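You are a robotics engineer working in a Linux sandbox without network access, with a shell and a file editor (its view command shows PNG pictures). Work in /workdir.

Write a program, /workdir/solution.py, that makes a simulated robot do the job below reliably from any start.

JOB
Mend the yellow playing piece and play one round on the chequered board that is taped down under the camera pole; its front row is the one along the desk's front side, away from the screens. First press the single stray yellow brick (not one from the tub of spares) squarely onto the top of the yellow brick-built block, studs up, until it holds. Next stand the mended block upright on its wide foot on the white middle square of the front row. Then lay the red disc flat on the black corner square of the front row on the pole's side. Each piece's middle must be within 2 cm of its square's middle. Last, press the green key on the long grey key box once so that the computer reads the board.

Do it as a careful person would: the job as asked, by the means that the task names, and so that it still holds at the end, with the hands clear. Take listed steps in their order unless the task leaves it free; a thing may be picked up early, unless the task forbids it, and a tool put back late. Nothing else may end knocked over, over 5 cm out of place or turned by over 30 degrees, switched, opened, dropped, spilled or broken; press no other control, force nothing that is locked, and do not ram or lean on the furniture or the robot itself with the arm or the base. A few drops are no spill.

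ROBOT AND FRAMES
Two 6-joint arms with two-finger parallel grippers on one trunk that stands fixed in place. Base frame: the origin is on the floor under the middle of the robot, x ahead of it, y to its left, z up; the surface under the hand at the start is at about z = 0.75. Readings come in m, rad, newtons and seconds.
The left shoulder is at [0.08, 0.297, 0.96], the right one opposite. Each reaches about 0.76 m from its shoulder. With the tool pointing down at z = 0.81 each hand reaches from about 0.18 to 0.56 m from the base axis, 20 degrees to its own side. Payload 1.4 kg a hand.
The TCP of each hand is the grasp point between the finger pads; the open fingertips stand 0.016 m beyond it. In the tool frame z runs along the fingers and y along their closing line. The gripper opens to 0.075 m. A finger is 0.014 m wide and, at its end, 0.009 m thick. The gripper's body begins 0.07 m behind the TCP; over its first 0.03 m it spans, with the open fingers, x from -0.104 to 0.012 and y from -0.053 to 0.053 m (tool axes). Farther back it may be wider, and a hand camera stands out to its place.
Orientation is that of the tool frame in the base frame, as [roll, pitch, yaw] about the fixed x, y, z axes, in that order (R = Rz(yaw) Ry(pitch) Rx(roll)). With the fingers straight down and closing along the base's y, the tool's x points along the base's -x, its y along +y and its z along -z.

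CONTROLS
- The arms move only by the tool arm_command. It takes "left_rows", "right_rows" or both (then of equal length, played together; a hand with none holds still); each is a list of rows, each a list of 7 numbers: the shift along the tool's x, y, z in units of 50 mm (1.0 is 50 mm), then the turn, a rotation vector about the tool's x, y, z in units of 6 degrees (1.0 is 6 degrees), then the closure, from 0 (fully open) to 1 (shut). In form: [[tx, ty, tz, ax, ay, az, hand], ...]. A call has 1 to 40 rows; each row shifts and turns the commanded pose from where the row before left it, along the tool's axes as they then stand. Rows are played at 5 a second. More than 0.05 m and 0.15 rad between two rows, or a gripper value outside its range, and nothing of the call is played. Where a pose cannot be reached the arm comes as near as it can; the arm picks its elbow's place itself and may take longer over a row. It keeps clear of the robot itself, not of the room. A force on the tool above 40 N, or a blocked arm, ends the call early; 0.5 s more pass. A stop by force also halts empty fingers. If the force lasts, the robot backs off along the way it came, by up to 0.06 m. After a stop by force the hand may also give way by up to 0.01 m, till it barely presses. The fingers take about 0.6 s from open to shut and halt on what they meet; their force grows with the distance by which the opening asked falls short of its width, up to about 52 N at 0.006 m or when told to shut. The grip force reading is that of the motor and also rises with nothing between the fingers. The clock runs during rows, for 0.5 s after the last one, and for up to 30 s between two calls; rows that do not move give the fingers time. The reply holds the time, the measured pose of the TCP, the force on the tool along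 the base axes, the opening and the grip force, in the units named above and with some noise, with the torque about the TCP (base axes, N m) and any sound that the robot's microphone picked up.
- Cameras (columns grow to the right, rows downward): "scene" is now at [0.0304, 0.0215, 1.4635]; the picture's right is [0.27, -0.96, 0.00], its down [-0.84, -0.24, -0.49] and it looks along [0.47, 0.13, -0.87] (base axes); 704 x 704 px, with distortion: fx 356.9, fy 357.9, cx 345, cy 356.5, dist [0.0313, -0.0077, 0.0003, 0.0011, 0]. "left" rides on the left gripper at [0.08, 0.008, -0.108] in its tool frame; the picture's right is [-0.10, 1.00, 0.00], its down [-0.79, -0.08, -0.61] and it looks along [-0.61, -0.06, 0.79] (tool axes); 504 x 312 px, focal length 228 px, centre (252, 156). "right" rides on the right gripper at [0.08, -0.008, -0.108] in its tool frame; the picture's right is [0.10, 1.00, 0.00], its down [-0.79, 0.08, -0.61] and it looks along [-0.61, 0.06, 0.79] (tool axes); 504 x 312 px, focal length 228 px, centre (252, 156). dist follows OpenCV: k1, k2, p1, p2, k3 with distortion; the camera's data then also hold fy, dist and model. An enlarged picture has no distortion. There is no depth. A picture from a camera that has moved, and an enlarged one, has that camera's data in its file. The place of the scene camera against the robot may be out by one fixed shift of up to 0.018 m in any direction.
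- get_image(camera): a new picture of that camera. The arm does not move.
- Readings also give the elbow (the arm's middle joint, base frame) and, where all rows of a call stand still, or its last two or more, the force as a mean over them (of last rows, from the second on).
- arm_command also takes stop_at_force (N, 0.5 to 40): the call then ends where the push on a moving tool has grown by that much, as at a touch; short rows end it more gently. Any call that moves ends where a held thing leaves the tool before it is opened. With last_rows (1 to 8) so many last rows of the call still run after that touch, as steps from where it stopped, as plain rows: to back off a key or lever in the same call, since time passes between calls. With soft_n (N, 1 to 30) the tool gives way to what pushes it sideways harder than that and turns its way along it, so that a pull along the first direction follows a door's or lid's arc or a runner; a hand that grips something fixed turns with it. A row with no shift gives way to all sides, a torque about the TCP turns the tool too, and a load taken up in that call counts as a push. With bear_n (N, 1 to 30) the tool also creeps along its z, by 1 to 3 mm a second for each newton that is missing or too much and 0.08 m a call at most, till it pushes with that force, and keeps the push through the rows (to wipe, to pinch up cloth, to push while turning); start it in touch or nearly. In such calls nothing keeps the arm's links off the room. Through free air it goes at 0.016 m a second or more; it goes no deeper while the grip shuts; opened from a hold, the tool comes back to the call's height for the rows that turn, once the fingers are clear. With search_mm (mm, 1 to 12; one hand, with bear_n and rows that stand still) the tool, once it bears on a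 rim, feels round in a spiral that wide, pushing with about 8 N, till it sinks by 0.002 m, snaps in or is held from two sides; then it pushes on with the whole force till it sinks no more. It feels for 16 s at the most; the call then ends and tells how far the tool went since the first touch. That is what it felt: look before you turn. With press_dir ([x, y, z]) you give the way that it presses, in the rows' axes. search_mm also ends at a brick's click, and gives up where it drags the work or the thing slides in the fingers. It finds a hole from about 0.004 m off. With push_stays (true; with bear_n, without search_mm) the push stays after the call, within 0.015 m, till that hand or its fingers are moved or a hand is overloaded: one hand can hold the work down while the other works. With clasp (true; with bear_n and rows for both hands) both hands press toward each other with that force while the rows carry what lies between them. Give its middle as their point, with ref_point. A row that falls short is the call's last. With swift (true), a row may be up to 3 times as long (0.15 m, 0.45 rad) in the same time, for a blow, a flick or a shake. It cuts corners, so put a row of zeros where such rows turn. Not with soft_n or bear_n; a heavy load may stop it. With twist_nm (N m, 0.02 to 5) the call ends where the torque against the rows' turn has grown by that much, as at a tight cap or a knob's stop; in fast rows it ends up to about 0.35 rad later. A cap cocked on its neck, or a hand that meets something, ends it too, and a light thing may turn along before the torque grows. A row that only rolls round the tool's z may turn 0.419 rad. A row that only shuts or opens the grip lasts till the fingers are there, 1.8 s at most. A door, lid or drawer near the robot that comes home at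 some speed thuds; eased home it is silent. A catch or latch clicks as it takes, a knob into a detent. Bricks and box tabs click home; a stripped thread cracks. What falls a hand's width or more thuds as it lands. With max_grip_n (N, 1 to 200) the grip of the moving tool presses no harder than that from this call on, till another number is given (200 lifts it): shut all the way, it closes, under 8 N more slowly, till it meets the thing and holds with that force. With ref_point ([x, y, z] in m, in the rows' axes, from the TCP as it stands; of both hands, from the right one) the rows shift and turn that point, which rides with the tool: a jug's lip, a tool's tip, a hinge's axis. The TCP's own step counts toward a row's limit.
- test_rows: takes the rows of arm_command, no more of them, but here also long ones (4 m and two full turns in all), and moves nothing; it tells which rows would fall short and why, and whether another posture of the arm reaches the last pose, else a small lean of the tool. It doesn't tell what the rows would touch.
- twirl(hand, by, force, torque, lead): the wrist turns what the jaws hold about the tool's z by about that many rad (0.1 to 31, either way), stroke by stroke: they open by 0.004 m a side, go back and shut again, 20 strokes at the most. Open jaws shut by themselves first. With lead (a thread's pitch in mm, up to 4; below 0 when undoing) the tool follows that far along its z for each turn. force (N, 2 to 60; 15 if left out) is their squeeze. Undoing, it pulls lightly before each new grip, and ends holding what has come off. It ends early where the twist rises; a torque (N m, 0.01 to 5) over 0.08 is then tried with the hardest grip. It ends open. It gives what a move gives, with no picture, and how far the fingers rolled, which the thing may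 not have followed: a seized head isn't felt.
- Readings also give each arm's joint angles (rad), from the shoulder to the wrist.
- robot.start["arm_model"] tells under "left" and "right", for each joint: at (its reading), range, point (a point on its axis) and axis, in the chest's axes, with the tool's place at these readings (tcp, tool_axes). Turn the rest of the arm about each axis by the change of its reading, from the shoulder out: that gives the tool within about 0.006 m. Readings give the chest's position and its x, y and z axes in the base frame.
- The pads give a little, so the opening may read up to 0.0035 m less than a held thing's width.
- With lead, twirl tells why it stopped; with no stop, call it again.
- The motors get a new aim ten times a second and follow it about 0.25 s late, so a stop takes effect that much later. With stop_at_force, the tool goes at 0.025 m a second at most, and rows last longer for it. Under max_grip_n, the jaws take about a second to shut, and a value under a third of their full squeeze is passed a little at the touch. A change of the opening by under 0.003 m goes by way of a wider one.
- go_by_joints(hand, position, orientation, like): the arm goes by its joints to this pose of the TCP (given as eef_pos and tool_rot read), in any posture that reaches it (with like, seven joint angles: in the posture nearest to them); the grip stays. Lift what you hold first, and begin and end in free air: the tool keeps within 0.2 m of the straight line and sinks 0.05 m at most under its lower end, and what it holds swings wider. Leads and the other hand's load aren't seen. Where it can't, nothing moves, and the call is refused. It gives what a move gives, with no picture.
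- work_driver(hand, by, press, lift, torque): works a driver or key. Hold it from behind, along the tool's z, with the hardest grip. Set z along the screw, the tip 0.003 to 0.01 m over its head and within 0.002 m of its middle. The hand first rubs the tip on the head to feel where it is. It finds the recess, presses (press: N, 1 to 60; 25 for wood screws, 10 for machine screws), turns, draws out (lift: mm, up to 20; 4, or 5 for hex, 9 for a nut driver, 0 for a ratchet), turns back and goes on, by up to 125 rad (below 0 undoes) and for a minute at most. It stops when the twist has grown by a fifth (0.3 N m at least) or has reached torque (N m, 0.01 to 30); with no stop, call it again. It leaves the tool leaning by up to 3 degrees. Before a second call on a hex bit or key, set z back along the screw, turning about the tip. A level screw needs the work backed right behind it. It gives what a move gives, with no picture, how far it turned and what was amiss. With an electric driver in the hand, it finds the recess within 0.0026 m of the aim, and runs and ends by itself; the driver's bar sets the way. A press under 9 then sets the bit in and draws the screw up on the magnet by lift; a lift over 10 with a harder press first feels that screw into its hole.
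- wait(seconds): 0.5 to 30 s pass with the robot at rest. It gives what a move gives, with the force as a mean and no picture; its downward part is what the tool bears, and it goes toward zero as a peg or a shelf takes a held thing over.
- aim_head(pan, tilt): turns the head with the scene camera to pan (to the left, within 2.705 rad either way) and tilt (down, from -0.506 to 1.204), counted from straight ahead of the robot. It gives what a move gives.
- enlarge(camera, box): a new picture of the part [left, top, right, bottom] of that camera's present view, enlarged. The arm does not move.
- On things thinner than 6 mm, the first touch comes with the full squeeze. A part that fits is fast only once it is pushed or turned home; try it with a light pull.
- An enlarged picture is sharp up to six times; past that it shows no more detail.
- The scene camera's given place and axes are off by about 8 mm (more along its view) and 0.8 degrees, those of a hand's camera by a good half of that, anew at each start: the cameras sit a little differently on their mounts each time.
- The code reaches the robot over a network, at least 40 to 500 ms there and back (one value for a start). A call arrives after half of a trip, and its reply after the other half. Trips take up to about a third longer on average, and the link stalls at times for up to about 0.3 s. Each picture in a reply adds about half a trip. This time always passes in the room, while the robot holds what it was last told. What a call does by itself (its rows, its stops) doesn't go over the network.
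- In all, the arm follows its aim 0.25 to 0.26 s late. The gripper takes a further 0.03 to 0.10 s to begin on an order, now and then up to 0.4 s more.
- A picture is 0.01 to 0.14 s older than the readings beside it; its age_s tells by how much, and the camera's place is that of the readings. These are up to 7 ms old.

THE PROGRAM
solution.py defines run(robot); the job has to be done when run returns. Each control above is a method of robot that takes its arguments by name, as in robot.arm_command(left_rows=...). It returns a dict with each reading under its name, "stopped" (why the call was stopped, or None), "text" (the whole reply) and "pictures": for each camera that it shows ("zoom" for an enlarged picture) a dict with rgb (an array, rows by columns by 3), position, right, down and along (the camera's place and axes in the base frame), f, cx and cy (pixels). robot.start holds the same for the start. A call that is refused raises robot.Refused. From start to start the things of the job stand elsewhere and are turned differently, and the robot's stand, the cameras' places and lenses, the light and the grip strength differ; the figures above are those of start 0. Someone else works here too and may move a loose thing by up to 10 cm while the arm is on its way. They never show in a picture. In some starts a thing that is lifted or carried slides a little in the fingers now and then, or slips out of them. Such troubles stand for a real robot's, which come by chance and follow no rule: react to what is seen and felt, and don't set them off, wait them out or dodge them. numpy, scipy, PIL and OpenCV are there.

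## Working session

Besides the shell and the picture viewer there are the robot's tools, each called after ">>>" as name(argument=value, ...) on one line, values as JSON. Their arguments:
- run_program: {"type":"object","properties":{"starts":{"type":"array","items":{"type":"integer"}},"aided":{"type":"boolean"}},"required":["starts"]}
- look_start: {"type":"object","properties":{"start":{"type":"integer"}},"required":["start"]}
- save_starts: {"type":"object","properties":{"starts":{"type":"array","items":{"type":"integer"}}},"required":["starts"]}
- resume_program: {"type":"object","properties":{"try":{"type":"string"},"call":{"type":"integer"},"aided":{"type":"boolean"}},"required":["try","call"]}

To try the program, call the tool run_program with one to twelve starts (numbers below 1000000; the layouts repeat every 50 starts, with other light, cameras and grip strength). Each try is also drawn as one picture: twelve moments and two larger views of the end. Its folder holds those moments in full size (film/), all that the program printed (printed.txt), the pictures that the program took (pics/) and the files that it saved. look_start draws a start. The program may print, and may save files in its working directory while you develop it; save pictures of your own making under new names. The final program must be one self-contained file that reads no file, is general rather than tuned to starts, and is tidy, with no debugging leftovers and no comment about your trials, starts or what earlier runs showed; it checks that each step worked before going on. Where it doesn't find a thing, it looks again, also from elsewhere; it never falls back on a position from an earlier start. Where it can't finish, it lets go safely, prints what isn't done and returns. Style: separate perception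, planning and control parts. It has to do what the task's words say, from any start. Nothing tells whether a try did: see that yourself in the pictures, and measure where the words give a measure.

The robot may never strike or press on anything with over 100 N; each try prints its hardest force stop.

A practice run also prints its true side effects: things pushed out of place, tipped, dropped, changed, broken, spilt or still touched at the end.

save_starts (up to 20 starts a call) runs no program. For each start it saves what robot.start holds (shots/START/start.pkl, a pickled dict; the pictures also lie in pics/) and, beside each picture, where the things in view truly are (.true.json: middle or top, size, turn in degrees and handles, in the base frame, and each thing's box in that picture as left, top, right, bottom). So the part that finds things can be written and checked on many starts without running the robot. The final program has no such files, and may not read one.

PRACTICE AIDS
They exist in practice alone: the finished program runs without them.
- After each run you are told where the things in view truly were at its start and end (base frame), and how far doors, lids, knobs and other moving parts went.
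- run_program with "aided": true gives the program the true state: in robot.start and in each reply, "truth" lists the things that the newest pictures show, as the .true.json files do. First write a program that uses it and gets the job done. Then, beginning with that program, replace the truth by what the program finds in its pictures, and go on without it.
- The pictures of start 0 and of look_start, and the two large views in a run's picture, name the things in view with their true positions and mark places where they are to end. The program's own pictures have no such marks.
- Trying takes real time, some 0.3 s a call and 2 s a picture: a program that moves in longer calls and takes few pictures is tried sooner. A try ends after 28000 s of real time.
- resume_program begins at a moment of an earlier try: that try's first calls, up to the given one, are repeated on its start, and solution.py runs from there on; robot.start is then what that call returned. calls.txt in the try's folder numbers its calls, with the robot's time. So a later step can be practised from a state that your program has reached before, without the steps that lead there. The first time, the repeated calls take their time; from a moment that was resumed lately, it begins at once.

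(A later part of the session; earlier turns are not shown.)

View /workdir/runs/045_start80/film.png

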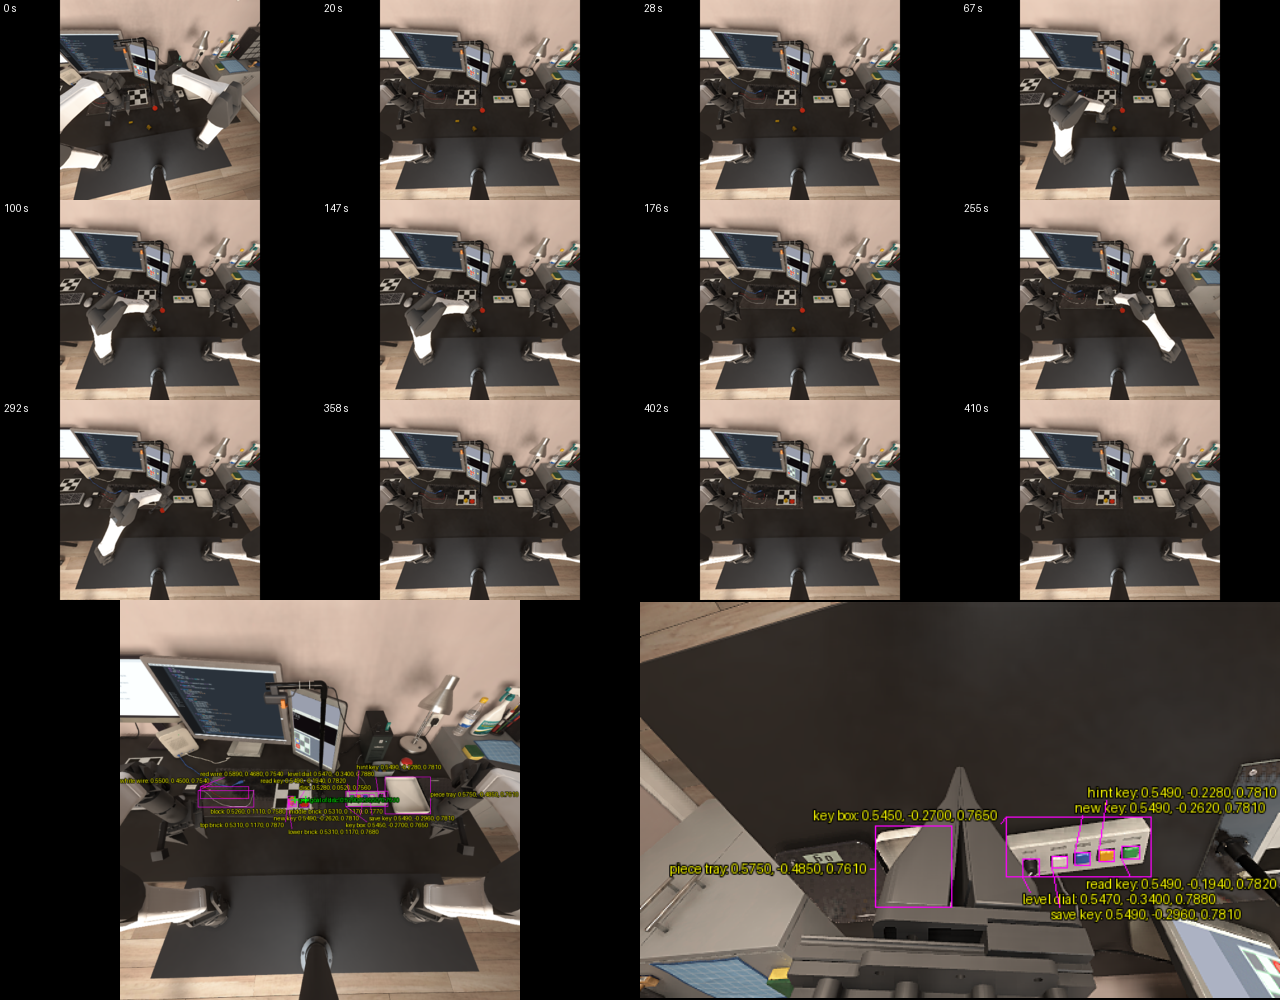

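```bash
cd /workdir; cat src/c_fit.py
```

```text
# ======================================================================================
# Perception: fitting shapes to pictures
# ======================================================================================

PIECE_MERIT, HELD_MERIT, BOARD_MERIT, KEY_MERIT = 0.45, 0.5, 0.5, 0.62      # a true fit scores more than this


class View:
    """A picture with the pose of its camera and the solids that are known to block its sight."""

    def __init__(self, picture, pose, hidden=()):
        self.rgb, self.pose = picture["rgb"], pose
        self.origin = self.pose[:3, 3]
        self.focal = np.array([picture["f"], picture.get("fy") or picture["f"]])
        self.centre = np.array([picture["cx"], picture["cy"]]) - 0.5
        self.size = np.array(self.rgb.shape[1::-1])
        if picture.get("dist") is not None:
            matrix = np.array([[self.focal[0], 0, self.centre[0]], [0, self.focal[1], self.centre[1]], [0, 0, 1]])
            self.rgb = cv2.undistort(self.rgb, matrix, np.array(picture["dist"], float))
        self.open = self._beside(hidden)

    def _beside(self, solids):
        return np.float32(1) - cv2.dilate(self.outline(solids), np.ones((7, 7), np.uint8))

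    def without(self, solids):
        """The view with what some solids cover masked as well."""
        view = copy.copy(self)
        view.open = self.open * self._beside(solids)
        return view

    @staticmethod
    def stated_pose(picture):
        axes = np.array([picture["right"], picture["down"], picture["along"]]).T
        return frame(Rotation.from_matrix(axes).as_matrix(), picture["position"])

    def around(self, point, radius):
        """The part of the view within a radius of a point."""
        part, middle, half = copy.copy(self), self.project(point), radius * self.scale_at(point)
        low = np.clip(middle - half, 0, self.size - 32).astype(int)
        high = np.clip(middle + half, low + 32, self.size).astype(int)
        part.rgb, part.open = (image[low[1]:high[1], low[0]:high[0]] for image in (self.rgb, self.open))
        part.centre, part.size = self.centre - low, high - low
        return part

    def local(self, points):
        return (np.asarray(points) - self.origin) @ self.pose[:3, :3]

    def project(self, points):
        local = self.local(points)
        return local[..., :2] / np.maximum(local[..., 2:], 1e-3) * self.focal + self.centre

    def rays(self, pixels):
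        flat = (np.asarray(pixels, float) - self.centre) / self.focal
        return unit(np.concatenate([flat, np.ones_like(flat[..., :1])], -1) @ self.pose[:3, :3].T)

    def on_rays(self, pixels, point, weights):
        """The spots on the pixels' rays that are nearest to a point, the axes counting as the weights say."""
        rays = self.rays(pixels)
        distances = dot(rays * weights, (point - self.origin) * weights) / (dot(rays * weights, rays * weights) + 1e-9)
        return self.origin + rays * np.maximum(distances, MM)[:, None]

    def values_at(self, image, points):
        return sample(image, self.project(points))

    def scale_at(self, point):
        """Pixels to the metre at a point."""
        return self.focal[0] / self.local(point)[2]

    def slid(self, shape, pose, pixels):
        """A shape's pose after it has slid over the picture by so many pixels."""
        return shift(self.pose[:3, :2] @ pixels / self.scale_at(apply(pose, shape.middle))) @ pose

    def outline(self, solids, scale=1.0):
        """The mask of convex solids, each given by its corners."""
        mask = np.zeros((int(self.size[1] * scale), int(self.size[0] * scale)), np.uint8)
        for corners in solids:
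            pixels = np.clip((self.project(corners) + 0.5) * scale - 0.5, -2e4, 2e4)
            cv2.fillConvexPoly(mask, cv2.convexHull(np.round(pixels * 16).astype(np.int32)), 1, shift=4)
        return mask

    def edge_normals(self, points, tangents):
        """The pixels of points on edges, and the edges' normals in the picture."""
        pixels = self.project(points)
        along = self.project(points + tangents * 1e-4) - pixels
        return pixels, unit(np.stack([along[..., 1], -along[..., 0]], -1))


def sample(image, pixels):
    """Values of an image between its pixels; zero outside."""
    flat = np.ascontiguousarray(pixels, np.float32).reshape(-1, pixels.shape[-2], 2)
    values = cv2.remap(image, flat, None, cv2.INTER_LINEAR, borderValue=0)
    return values.reshape(pixels.shape[:-1] + image.shape[2:])


class EdgeFitter:
    """Finds the pose at which a shape's edges lie on the edges of one view, tilting it only if allowed."""

    BINS = 8

    def __init__(self, view, may_tilt=True):
        self.view, self.may_tilt = view, may_tilt
        rgb = view.rgb.astype(np.float32)
        light = rgb[..., :2].mean(2)
        norm = 32 * (cv2.GaussianBlur(light, (0, 0), 5) + 15)
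        self.tensor = np.zeros(light.shape + (2,), np.float32)
        for channel in (light, light - rgb[..., 2]):
            smooth = cv2.GaussianBlur(channel, (0, 0), 0.8)
            gx, gy = cv2.Scharr(smooth, cv2.CV_32F, 1, 0) / norm, cv2.Scharr(smooth, cv2.CV_32F, 0, 1) / norm
            self.tensor += np.dstack([gx * gx - gy * gy, 2 * gx * gy])

    @staticmethod
    def _across(tensor, normals):
        nx, ny = normals[..., 0], normals[..., 1]
        return np.sqrt(np.clip(tensor[..., 0] * (nx * nx - ny * ny) + tensor[..., 1] * 2 * nx * ny, 0, None))

    def _profiles(self, pixels, normals, offsets):
        """Edge strength along each point's normal."""
        spots = pixels[:, None] + normals[:, None] * offsets[:, None]
        return self._across(sample(self.tensor, spots), normals[:, None])

    def _edges(self, shape, pose):
        points, tangents = shape.visible_edges(pose, self.view.origin)
        clear = self.view.values_at(self.view.open, apply(pose, points)) > 0.9
        return points[clear], tangents[clear]

    def _in_picture(self, pose, points, tangents):
        return self.view.edge_normals(apply(pose, points), tangents @ pose[:3, :3].T)

    def score(self, shape, pose):
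        """From 0 to 1: how well the picture shows the edges of the shape at this pose."""
        points, tangents = self._edges(shape, pose)
        if len(points) < 40:
            return 0.0
        strength = self._profiles(*self._in_picture(pose, points, tangents), np.array([-0.7, 0, 0.7])).max(1)
        return float((strength / (strength + 0.03)).mean())

    def refine(self, shape, pose, widths=(3, 2, 1.5, 1.5, 1.2, 1.2)):
        """Draws the shape's edges onto the nearest edges of the picture."""
        may_turn = [self.may_tilt, self.may_tilt, shape is not DISC]
        damping = np.diag(np.r_[[1e4] * 3, np.where(may_turn, 30, 1e12)])
        for width in widths:
            points, tangents = self._edges(shape, pose)
            if len(points) < 40:
                break
            pixels, normals = self._in_picture(pose, points, tangents)
            offsets = np.arange(-2.5 * width - 2, 2.5 * width + 2.01, 0.25)
            strength = gaussian_filter1d(self._profiles(pixels, normals, offsets), 3.5, axis=1)
            peaks = (strength >= np.roll(strength, 1, 1)) & (strength > np.roll(strength, -1, 1))
            peaks[:, [0, -1]] = False
            merit = peaks * strength / (strength + 0.04) * np.exp(-0.5 * (offsets / (1.5 * width)) ** 2)
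            targets = pixels + normals * offsets[merit.argmax(1), None]
            for _ in range(4):
                placed = apply(pose, points)
                local = self.view.local(placed)
                miss = ((self.view.project(placed) - targets) * normals).sum(1)
                slope = np.c_[normals, -(normals * local[:, :2]).sum(1) / local[:, 2]] / local[:, 2:]
                slope = slope @ self.view.pose[:3, :3].T * self.view.focal[0]
                jacobian = np.c_[slope, np.cross(placed - pose[:3, 3], slope)]
                weighted = jacobian.T * merit.max(1) / (1 + (miss / (0.6 * width)) ** 2)
                pose = displaced(pose, -np.linalg.solve(weighted @ jacobian + damping, weighted @ miss))
        return pose

    def _response_maps(self):
        """Half-size maps of edge strength, one for each edge direction."""
        maps = []
        for normal in circle(2 * self.BINS)[:self.BINS].astype(np.float32):
            strength = self._across(self.tensor, normal)
            strength = cv2.GaussianBlur(cv2.dilate(strength / (strength + 0.05), np.ones((3, 3))), (0, 0), 1.2)
            strength = strength[::2, ::2]
            maps.append((strength - 0.7 * cv2.GaussianBlur(strength, (0, 0), 3.5)) * self.view.open[::2, ::2])
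        return np.array(maps)

    def search(self, shape, guesses, radius, tries=4):
        """Slides each guess over the picture by up to `radius`; returns the best score and pose."""
        scale = self.view.scale_at(apply(guesses[0], shape.middle))
        reach = int(np.clip(radius * scale / 2, 2, 24))
        maps = np.pad(self._response_maps, [(0, 0), (2 * reach,) * 2, (2 * reach,) * 2])
        windows = np.lib.stride_tricks.sliding_window_view(maps, (2 * reach + 1,) * 2, (1, 2))
        found, seen_at = [], None
        for pose in guesses:
            if seen_at is None or np.trace(seen_at[:3, :3].T @ pose[:3, :3]) < 1 + 2 * np.cos(12 * DEG):
                seen_at = pose
                points, tangents = (a[::2] for a in shape.visible_edges(pose, self.view.origin))
            pixels, normals = self._in_picture(pose, points, tangents)
            bins = np.round(heading(normals.T) / np.pi * self.BINS).astype(int) % self.BINS
            cells = np.clip(np.round(pixels / 2).astype(int) + reach, 0, np.array(windows.shape[2:0:-1]) - 1)
            response = windows[bins, cells[:, 1], cells[:, 0]].mean(0)
            row, column = np.unravel_index(response.argmax(), response.shape)
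            found.append((response.max(), pose, 2 * (np.array([column, row]) - reach)))
        results = []
        for _, pose, slide in sorted(found, key=lambda item: -item[0])[:tries]:
            pose = self.refine(shape, self.view.slid(shape, pose, slide))
            results.append((self.score(shape, pose), pose))
        return max(results, key=lambda item: item[0])


def poses_around(shape, pose, eye, tilt, yaw, depth):
    """Guesses around a pose, within so much tilt, yaw and distance from the eye."""
    middle = apply(pose, shape.middle)
    sight = unit(middle - eye)
    across = unit(np.cross(Z, sight))
    return [shift(sight * d) @ turned_about(pose, a * across + b * np.cross(across, Z) + c * Z, middle)
            for c in steps_within(yaw, 3 * DEG) for a in steps_within(tilt, 3 * DEG)
            for b in steps_within(tilt, 4 * DEG) for d in steps_within(depth, 4 * MM)]


def colour_mask(rgb, colour):
    red, green, blue = np.moveaxis(cv2.GaussianBlur(rgb.astype(np.float32), (0, 0), 0.7), 2, 0)
    if colour == "yellow":
        least = np.interp(green, [0, 200, 240], [5, 95, 55])       # overexposed yellow is pale
        mask = (green - blue > least) & (green > 0.55 * red) & (green < 1.1 * red)
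    elif colour == "red":
        mask = (red - np.maximum(green, blue) > 0.22 * red + 6) & (abs(green - blue) < 0.45 * (red - green))
    else:
        mask = (green - red > 0.3 * green + 5) & (green - blue > 0.2 * green + 3)
    return mask.astype(np.uint8)


def colour_spots(view, colour, point, weights=Z):
    """The places of the patches of a colour that are about as large as a piece, by default on a point's level."""
    mask = cv2.morphologyEx(colour_mask(view.rgb, colour) * (view.open > 0), cv2.MORPH_CLOSE, np.ones((3, 3)))
    _, _, stats, centres = cv2.connectedComponentsWithStats(mask)
    spots = view.on_rays(centres[1:], point, weights)
    sizes = [np.sqrt(area) / view.scale_at(spot) for area, spot in zip(stats[1:, cv2.CC_STAT_AREA], spots)]
    return [spot for spot, size in zip(spots, sizes) if 8 * MM < size < 70 * MM]


class OutlineFitter:
    """Compares a piece's outline with the patches of its colour in one view."""

    RESOLUTION = 1.2 / MM

    def __init__(self, view, colour, spot):
        self.view, self.scale = view, self.RESOLUTION / view.scale_at(spot)
        size = tuple((view.size * self.scale).astype(int))
        evidence = (colour_mask(view.rgb, colour) - np.float32(0.5)) * view.open
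        self.evidence = cv2.resize(evidence, size, interpolation=cv2.INTER_AREA)
        self.open = cv2.resize(view.open, size, interpolation=cv2.INTER_AREA)

    def _template(self, piece, pose):
        """Weights that ask for the colour inside the outline, and for none in a rim around it."""
        inside = self.view.outline(piece.placed(pose), self.scale)
        rim = (cv2.dilate(inside, np.ones((7, 7), np.uint8)) - inside) * self.open
        inside = inside * self.open
        return inside / max(inside.sum(), 50) - rim / max(rim.sum(), 50)

    def score(self, piece, pose):
        """Up to 1: how well the picture shows the piece's outline at this pose."""
        return float((self._template(piece, pose) * self.evidence).sum())

    def slide(self, piece, pose, radius):
        """Slides a pose over the picture by up to `radius`; returns the best score and pose."""
        reach, template = int(radius * self.RESOLUTION), self._template(piece, pose)
        x, y, width, height = cv2.boundingRect((template != 0).astype(np.uint8))
        if not width:
            return 0.0, pose
        window = np.pad(self.evidence, reach)[y:y + height + 2 * reach, x:x + width + 2 * reach]
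        response = cv2.matchTemplate(window, template[y:y + height, x:x + width], cv2.TM_CCORR)
        _, score, _, place = cv2.minMaxLoc(response)
        return score, self.view.slid(piece, pose, (np.array(place) - reach) / self.scale)


def fit_piece(view, piece, guesses, radius, tilt=0.0, depth=0.0, merit=PIECE_MERIT):
    """Finds a piece by its outline among the guesses and then by its edges.

    Returns the pose, or None, and the evidence for it, which grows with the length of edge that fits.
    """
    middle = apply(guesses[0], piece.middle)
    view = view.around(middle, piece.span / 2 + radius + 6 * MM)
    outlines = OutlineFitter(view, piece.colour, middle)
    rough = sorted((outlines.slide(piece, guess, radius) for guess in guesses), key=lambda fit: -fit[0])
    distinct = []
    for score, pose in rough:
        alike = any(np.linalg.norm(difference(pose, other)[3:]) < 25 * DEG for other in distinct)
        if score > max(0.4, rough[0][0] - 0.12) and len(distinct) < 4 and not alike:
            distinct.append(pose)
    edges, fits = EdgeFitter(view, may_tilt=tilt > 0), [(None, 0.0)]
    for pose in distinct:
        yaw = min(6 * DEG, piece.symmetry)
        score, pose = edges.search(piece, poses_around(piece, pose, view.origin, tilt, yaw, depth), 4 * MM, 3)
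        outline, length = outlines.score(piece, pose), len(piece.visible_edges(pose, view.origin)[0])
        if score * outline > merit:
            chance = 0.4 if is_upright(pose) else 0.5          # a fallen piece needs better proof
            fits.append((pose, (score - chance) * length * outline ** 4))
    return max(fits, key=lambda fit: fit[1])


def board_pattern():
    """Points spread over the board and a little beyond it, and whether each is white."""
    along = np.array([-108, -93, -78, -58, -39, -19, 0, 19, 39, 58, 78, 93, 108]) * MM
    points = np.array(list(itertools.product(along, along, [0])))
    square = np.round(points[:, :2] / SQUARE)
    black = (abs(square).max(1) <= 1) & (square.sum(1) % 2 == 0)
    return points, ((abs(points[:, :2]) < PAPER).all(1) & ~black).astype(np.float32)


PATTERN_POINTS, PATTERN_WHITE = board_pattern()


def pattern_scores(view, poses):
    """For each pose of the board, the correlation of its pattern with what the picture shows."""
    image = np.dstack([cv2.GaussianBlur(view.rgb.min(2).astype(np.float32), (0, 0), 1) / 255, view.open])
    scores = []
    for part in np.array_split(poses, len(poses) // 4000 + 1):
        grey, weight = np.moveaxis(view.values_at(image, apply(part, PATTERN_POINTS)), -1, 0)
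        total = weight.sum(1, keepdims=True) + 1e-6
        grey, white = (values - dot(values, weight)[:, None] / total for values in (grey, PATTERN_WHITE))
        spread = np.sqrt((dot(grey ** 2, weight) + 0.003 * total[:, 0]) * dot(white ** 2, weight)) + 1e-6
        scores.append(dot(grey * white, weight) / spread * np.minimum(total[:, 0] / 50, 1))
    return np.concatenate(scores)


def fit_board(view, guess, spreads):
    """The board's pose, or None. It is sought among poses scattered around a guess, by one spread after another."""
    edges, random = EdgeFitter(view), np.random.default_rng(0)
    pivot = guess[:3, 3] + 0.2 * unit(view.origin - guess[:3, 3])
    for spread in spreads:
        pose, scatter = guess, random.normal(size=(6000, 6)) * [1, 1, 0.5, 3, 3, 3] * spread
        scatter[0] = 0
        for share in (1, 0.5, 0.3, 0.15):
            turns = Rotation.from_rotvec(scatter[:, 3:] * share).as_matrix()
            poses = np.repeat(pose[None], len(scatter), 0)
            poses[:, :3, :3] = turns @ pose[:3, :3]
            poses[:, :3, 3] = pivot + turns @ (pose[:3, 3] - pivot) + scatter[:, :3] * share
            pose = poses[pattern_scores(view, poses).argmax()]
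        pose = edges.refine(BOARD, pose, widths=(8, 6, 4, 3, 2, 1.5, 1.2))
        if min(edges.score(BOARD, pose), pattern_scores(view, pose[None])[0]) > BOARD_MERIT:
            return pose
    return None


def calibrate_mount(picture, tool, opening):
    """The hand camera's pose in the tool frame, corrected so that the fingers' edges fit."""
    view = View(picture, inverse(tool) @ View.stated_pose(picture))
    points = np.concatenate([np.linspace(a, b, n) for (a, b), n in zip(FINGER_EDGES, FINGER_EDGE_POINTS)])
    tangents = np.repeat(unit(FINGER_EDGES[:, 1] - FINGER_EDGES[:, 0]), FINGER_EDGE_POINTS, 0)
    points, tangents = (np.r_[a, a * [1, -1, 1]] for a in (points + Y * opening / 2, tangents))
    nx, ny = view.edge_normals(points, tangents)[1].T
    grey = cv2.GaussianBlur(np.log(view.rgb.astype(np.float32).mean(2) + 10), (0, 0), 0.9)
    gradient = np.dstack([cv2.Sobel(grey, cv2.CV_32F, 1, 0), cv2.Sobel(grey, cv2.CV_32F, 0, 1)]) / 8

    def merit(offsets):
        gx, gy = np.moveaxis(sample(gradient, view.project(points - offsets[:, None])), -1, 0)
        strength = np.clip(abs(gx * nx + gy * ny) - abs(gx * ny - gy * nx), 0, None)
        return (strength / (strength + 0.04)).mean(1)

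    sideways, forward = np.arange(-12, 12.1, 0.6), np.arange(-22, 22.1, 1.5)
    grid = np.array(list(itertools.product(sideways, sideways, forward))) @ view.pose[:3, :3].T
    best = grid[np.concatenate([merit(part * MM) for part in np.array_split(grid, 16)]).argmax()]
    simplex = best + np.r_[np.zeros((1, 3)), np.eye(3) / 2]
    result = minimize(lambda offset: -merit(offset[None] * MM)[0], best, method="Nelder-Mead",
                      options=dict(initial_simplex=simplex, xatol=0.02, fatol=1e-4))
    return shift(result.x * MM) @ view.pose
```

```bash
cd /workdir; wc -l src/*.py; cat src/f_plan.py
```

```text
  100 src/a_geom.py
  180 src/b_shapes.py
  356 src/c_fit.py
  243 src/d_find.py
   89 src/e_chain.py
  273 src/f_plan.py
  243 src/g_arm.py
  409 src/h_job.py
 1893 total


FINGERTIP = 16 * MM                            # beyond the TCP
HOUSING_RADIUS = 56 * MM                       # of the motors at the wrist, with a margin
FINGER_PLAY = 7 * MM                           # left open on each side of a piece
TIP_HEIGHTS = {BRICK: 4.5 * MM, BLOCK: 15 * MM, MENDED: 19 * MM, DISC: 0.0}
LEANS = np.arange(-10, 56, 5) * DEG
ROUGH_LEANS, ROUGH_SKEWS = np.arange(-30, 56, 10) * DEG, steps_within(14 * DEG, 14 * DEG)
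AMPLE_SLACK, AMPLE_ROOM = 0.35, 14 * MM
EASY_SPOT = (0.32, 0.1)
FAIR_MERIT = 0.8                               # of a transfer that needs no piece to be moved aside first
RIGHTING_TURN = 75 * DEG                       # as far as the gripper can tip a piece; it falls the rest of the way
PLACING_TOLERANCE = 14 * MM
BRICK_SEAT = shift(Z * BLOCK.height)

Obstacle = namedtuple("Obstacle", "pose size")
Grasp = namedtuple("Grasp", "hold axis width cost")          # hold: the piece's pose in the tool frame
Transfer = namedtuple("Transfer", "merit piece side grasp goal")

ROBOT_FOOT = Obstacle(shift([0, 0, 0.75]), np.array([0.33, 1.0, 0.28]))      # the arms keep out of this box


def raised(tool, height):
    """A tool pose moved up. At the robot's foot, which overhangs the desk, it backs out along the fingers."""
    backs_out = tool[0, 3] < BLIND_STRIP + 10 * MM and tool[0, 2] < 0
    return shift(height * (tool[:3, 2] / tool[2, 2] if backs_out else Z)) @ tool


def gripper_points(opening):
    """Points on the outside of the fingers, the gripper's body and the hand camera, and on its line of sight."""
    edges = [((5, 0, 15), (8, 0, -50)), ((7, 9, 12), (8, 24, -50)),
             ((-5, 0, 15), (-96, 0, -48)), ((-7, 9, 12), (-96, 20, -48))]
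    finger = np.concatenate([np.linspace(*edge, 8) for edge in edges]) * MM + Y * opening / 2
    body = list(itertools.product(np.linspace(-104, 12, 6), np.linspace(-53, 53, 5), (-65, -100)))
    camera = CORNERS * [20, 28, 12] @ rotation(-Y * 38 * DEG).T + [87, 0, -117]
    sight = np.linspace([25, 0, -34], [80, 0, -108], 6)
    return np.r_[finger, finger * [1, -1, 1], np.r_[body, camera, sight] * MM]


def piece_obstacles(piece, pose):
    boxes = piece.boxes or [(piece.middle, np.r_[2 * DISC_RADIUS, 2 * DISC_RADIUS, DISC_HEIGHT])]
    return [Obstacle(pose @ shift(middle + Z * MM), size + Z * 2 * MM) for middle, size in boxes]


def board_obstacles(board, pole):
    """The pole with its flange, and the screens behind the board."""
    return [Obstacle(board @ shift(pole), np.array([0.022, 0.022, 1.0])),
            Obstacle(board @ shift(pole), np.array([0.045, 0.045, 0.05])),
            Obstacle(board @ shift([0.21, 0, 0]), np.array([0.2, 0.8, 1.0]))]


def key_box_obstacle(keys):
    return Obstacle(keys @ shift([0.076, 0, -0.02]), np.array([0.2, 0.08, 0.04]))


def clearance(chain, tools, points, obstacles):
    """For each tool pose, the least distance of the tool's points and the wrist from the obstacles,
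    and of the points behind the fingers from the desk."""
    placed = np.concatenate([apply(tools, points), chain.housings(tools)], -2)
    radii = np.r_[np.zeros(len(points)), HOUSING_RADIUS, HOUSING_RADIUS]
    room = placed[..., np.flatnonzero(points[:, 2] < -45 * MM), 2].min(-1) - DESK_LEVEL
    for pose, size in obstacles:
        beyond = abs(apply(inverse(pose), placed)) - size / 2
        distance = np.linalg.norm(np.maximum(beyond, 0), axis=-1) + np.minimum(beyond.max(-1), 0)
        room = np.minimum(room, (distance - radii).min(-1))
    return room


def comfort(chain, tools, opening, obstacles):
    """1 or more where the joints and the gripper have ample room, below 0 where they have none."""
    values = chain.slack(tools) / AMPLE_SLACK
    near = values > 0
    if near.any():
        room = clearance(chain, tools[near], gripper_points(opening), obstacles)
        values[near] = np.minimum(values[near], room / AMPLE_ROOM)
    return values


def grasps_of(piece, pose, rough):
    """The ways of pinching a resting piece, the tool leaning about its closing line.

    Rough ones lean far back or are a little askew, which is good enough for moving it aside.
    """
    tips = piece.bottom(pose) + (TIP_HEIGHTS[piece] if is_upright(pose) else 2 * MM)
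    pinch = apply(pose, Z * max(piece.height / 2, piece.height - BRICK_SIZE[2]))
    contact = FINGERTIP - np.clip(piece.top(pose) - tips, 12 * MM, 20 * MM) / 2
    leans, skews = ROUGH_LEANS if rough else LEANS, ROUGH_SKEWS if rough and piece is not DISC else [0]
    for (axis, width), flip, lean, skew in itertools.product(piece.widths, (-1, 1), leans, skews):
        line = pose[:3, :3] @ axis
        if abs(line[2]) < 0.35:
            tool = tool_pose(pinch, heading(line) + flip * np.pi / 2 + skew, lean) @ shift(-Z * contact)
            tool[2, 3] = tips + FINGERTIP * np.cos(lean) + 3 * MM * abs(np.sin(lean))
            yield Grasp(inverse(tool) @ pose, axis, width, 0.2 * abs(lean) + abs(skew))


def plan_transfer(chains, piece, pose, grasps, goals, costs, obstacles, goal_obstacles, tried):
    """The arm, the grasp and the goal with which a piece is moved most comfortably, or None.

    Of two that are about as good, it is the one less like the transfers that were tried before.
    """
    transfers = []
    for grasp in grasps:
        opening, to_tool = grasp.width + 2 * FINGER_PLAY, inverse(grasp.hold)
        for side, chain in chains.items():
            pick = comfort(chain, (pose @ to_tool)[None], opening, obstacles)[0]
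            if pick > 0:
                place = comfort(chain, goals @ to_tool, opening - 4 * MM, goal_obstacles)
                merits = np.minimum(np.minimum(pick, place), 1) + 0.1 * (np.tanh(pick) + np.tanh(place))
                repeats = sum(old.side == side and old.grasp.hold[1, :3] @ grasp.hold[1, :3] > 0.8 for old in tried)
                merits = np.where(place > 0, merits - costs - grasp.cost - 0.1 * min(repeats, 3), -np.inf)
                if place.max() > 0:
                    transfers.append(Transfer(merits.max(), piece, side, grasp, goals[merits.argmax()]))
    return max(transfers, key=lambda transfer: transfer.merit, default=None)


def goals_on_block(block):
    """The brick's two poses on top of the block."""
    return np.array([block @ BRICK_SEAT @ turn(Z * yaw) for yaw in (0, np.pi)]), 0.0


def goals_on_square(square, offsets):
    """Poses near a square's middle, and costs that grow with the distance from the first offset."""
    options = list(itertools.product(offsets, np.arange(0, 360, 15) * DEG))
    goals = np.array([square @ shift(offset) @ turn(Z * yaw) for offset, yaw in options])
    return goals, np.array([np.linalg.norm(offset - offsets[0]) / (80 * MM) for offset, _ in options])


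def righted(pose):
    """A piece's attitude after it has been tipped towards upright."""
    axis = unit(np.cross(pose[:3, 2], Z)) if pose[2, 2] > -0.9 else pose[:3, 0]
    return turn(axis * RIGHTING_TURN) @ frame(pose[:3, :3])


def goals_on_desk(piece, attitude, spots):
    """Poses on free spots, and costs that favour the spots easiest to work at."""
    options = list(itertools.product(spots, np.arange(0, 360, 30) * DEG))
    goals = np.array([piece.resting(turn(Z * yaw) @ attitude, spot) for spot, yaw in options])
    return goals, np.array([3 * level_distance(spot, EASY_SPOT) for spot, _ in options])


class Layout:
    """Where the things on the desk are, and the transfers that can be planned among them."""

    def __init__(self, chains):
        self.chains = chains
        self.board = self.pole = self.keys = None
        self.pieces, self.tried = {}, defaultdict(list)

    def after(self, transfer):
        """The layout that a transfer would leave."""
        layout = copy.copy(self)
        layout.pieces = {**self.pieces, transfer.piece: transfer.goal}
        return layout

    def displace(self, step):
        self.board, self.keys = step @ self.board, step @ self.keys
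        self.pieces = {piece: step @ pose for piece, pose in self.pieces.items()}

    def obstacles(self, *left_out):
        fixed = [] if self.pole is None else board_obstacles(self.board, self.pole)
        if self.keys is not None and KEYS not in left_out:
            fixed.append(key_box_obstacle(self.keys))
        loose = [box for piece, pose in self.pieces.items() if piece not in left_out
                 for box in piece_obstacles(piece, pose)]
        return [ROBOT_FOOT, *fixed, *loose]

    def looks_of(self, piece):
        """A piece as a camera sees it, together with one of the same colour that lies close by."""
        for other, pose in self.pieces.items():
            offset = inverse(self.pieces[piece]) @ pose
            if other is not piece and other.colour == piece.colour and np.linalg.norm(offset[:3, 3]) < 50 * MM:
                return piece.beside(other, offset)
        return piece

    def square(self, piece):
        """The middle of the square in the front row on which a piece belongs."""
        column = np.sign(self.pole[1]) if piece is DISC else 0
        return self.board @ shift([-SQUARE[0], column * SQUARE[1], 0])

    def is_placed(self, piece):
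        pose = self.pieces.get(piece)
        return (pose is not None and is_upright(pose) and
                level_distance(pose[:3, 3], self.square(piece)[:3, 3]) < PLACING_TOLERANCE)

    def free_spots(self, piece):
        """Spots in front of the board that are well away from the other pieces."""
        spots = apply(self.board, list(itertools.product(np.arange(-0.32, -0.17, 0.035), np.arange(-0.3, 0.16, 0.05),
                                                         [DESK_LEVEL - BOARD_LEVEL])))
        others = [pose[:3, 3] for other, pose in self.pieces.items() if other is not piece]
        return [spot for spot in spots if all(level_distance(spot, other) > 0.1 for other in others)]

    def transfer(self, piece, goals, costs, *landing_on, rough=False):
        pose = self.pieces[piece]
        return plan_transfer(self.chains, piece, pose, grasps_of(piece, pose, rough), goals, costs,
                             self.obstacles(piece), self.obstacles(piece, *landing_on), self.tried[piece])

    def to_goal(self, piece):
        """The transfer of a piece to where it belongs: the brick on the block, the others on their squares."""
        if piece is BRICK and MENDED in self.pieces:
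            return self.off_the_stack()
        if piece is BRICK:
            return self.transfer(BRICK, *goals_on_block(self.pieces[BLOCK]), BLOCK)
        apart = np.sign(self.pole[1]) * Y * (1 if piece is DISC else -1)
        offsets = np.array([3 * apart, 3 * apart - 6 * X, 6 * apart]) * MM
        return self.transfer(piece, *goals_on_square(self.square(piece), offsets))

    def off_the_stack(self):
        """The transfer to a free spot of a brick that is on the block already but may be loose."""
        brick = self.pieces[MENDED] @ BRICK_SEAT
        goals, costs = goals_on_desk(BRICK, frame(brick[:3, :3]), self.free_spots(BRICK))
        return plan_transfer(self.chains, BRICK, brick, grasps_of(BRICK, brick, False), goals, costs / 10,
                             self.obstacles(MENDED), self.obstacles(), self.tried[BRICK])

    def to_free_spot(self, piece):
        """The transfer that moves a piece aside. One that has fallen over is tipped up on the way if it can be."""
        pose, spots = self.pieces[piece], self.free_spots(piece)
        attitudes = [frame(pose[:3, :3])] if is_upright(pose) else [righted(pose), frame(pose[:3, :3])]
        transfers = (self.transfer(piece, *goals_on_desk(piece, attitude, spots), rough=True) for attitude in attitudes)
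        return next(filter(None, transfers), None)

    def next_transfer(self, piece):
        """The transfer of a piece to its goal or one that has to prepare for it, and whether it is the former."""
        involved = [other for other in (BRICK, BLOCK, MENDED) if other in self.pieces] if piece is BRICK else [piece]
        for other in involved:
            if not is_upright(self.pieces[other]) or other.bottom(self.pieces[other]) > DESK_LEVEL + 10 * MM:
                return self.to_free_spot(other), False
        merit = lambda transfer: -1 if transfer is None else min(transfer.merit, 1)
        direct = self.to_goal(piece)
        if merit(direct) < FAIR_MERIT:
            moves = [move for move in map(self.to_free_spot, involved) if move is not None]
            prospects = [merit(self.after(move).to_goal(piece)) + 0.1 * merit(move) for move in moves]
            if moves and (direct is None or max(prospects) > merit(direct) + 0.3):
                return moves[np.argmax(prospects)], False
        return direct, True


def plan_key_press(chains, cap, obstacles):
    """The arm and the tool pose that put the shut fingertips on a key's cap."""
    options = list(itertools.product(np.arange(0, 360, 10) * DEG, LEANS[LEANS >= 0]))
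    tools = np.array([tool_pose(cap, yaw, lean) @ shift([-3 * MM * bool(lean), 0, -FINGERTIP])
                      for yaw, lean in options])
    plans = []
    for side, chain in chains.items():
        values = comfort(chain, tools, 0, obstacles)
        merits = np.minimum(values, 1) + 0.1 * np.tanh(values) - 0.2 * np.array(options)[:, 1]
        merits -= 0.05 * abs(chain.solve(tools)[:, -1])
        plans.append((merits.max(), side, tools[merits.argmax()]))
    return max(plans, key=lambda plan: plan[0])


def straight_way(start, goal, step):
    """Poses on the line to a goal, a row apart."""
    way = difference(goal, start)
    count = int(np.ceil(max(np.linalg.norm(way[:3]) / step, np.linalg.norm(way[3:]) / 0.1, 1)))
    return [displaced(start, way * (i + 1) / count) for i in range(count)]


def plan_route(chain, start, goal, points, obstacles):
    """Waypoints to a goal. They follow the joints, raised or drawn in as far as the obstacles ask."""
    shares = np.linspace(0, 1, int(abs(chain.solve(goal) - chain.solve(start)).max() / 0.06) + 3)
    direct = np.array([chain.forward(chain.solve(start) * (1 - s) + chain.solve(goal) * s)[0] for s in shares])
    direct[[0, -1]] = start, goal
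    inward = unit((chain.turret - direct[:, :3, 3]) * [1, 1, 0]) * np.sqrt(np.sin(np.pi * shares).clip(0))[:, None]
    routes = []
    for lift, pull in sorted(itertools.product((0, 0.02, 0.05, 0.08), (0, 0.04, 0.08)), key=sum):
        route = direct.copy()
        heights = np.maximum([start[2, 3], goal[2, 3]], min(start[2, 3], goal[2, 3]) + lift)
        route[:, 2, 3] = np.interp(shares, [0, 1], heights)
        route[:, :3, 3] += inward * pull
        routes.append(route)
    room = lambda poses: np.array([clearance(chain, poses, points, obstacles).min(), 0.1 * chain.slack(poses).min()])
    wanted = np.minimum([25 * MM, 3 * MM], room(direct[[0, -1]]) - 2 * MM)
    return [*max([*routes, direct], key=lambda route: np.minimum(room(route), wanted).sum()), goal]
```

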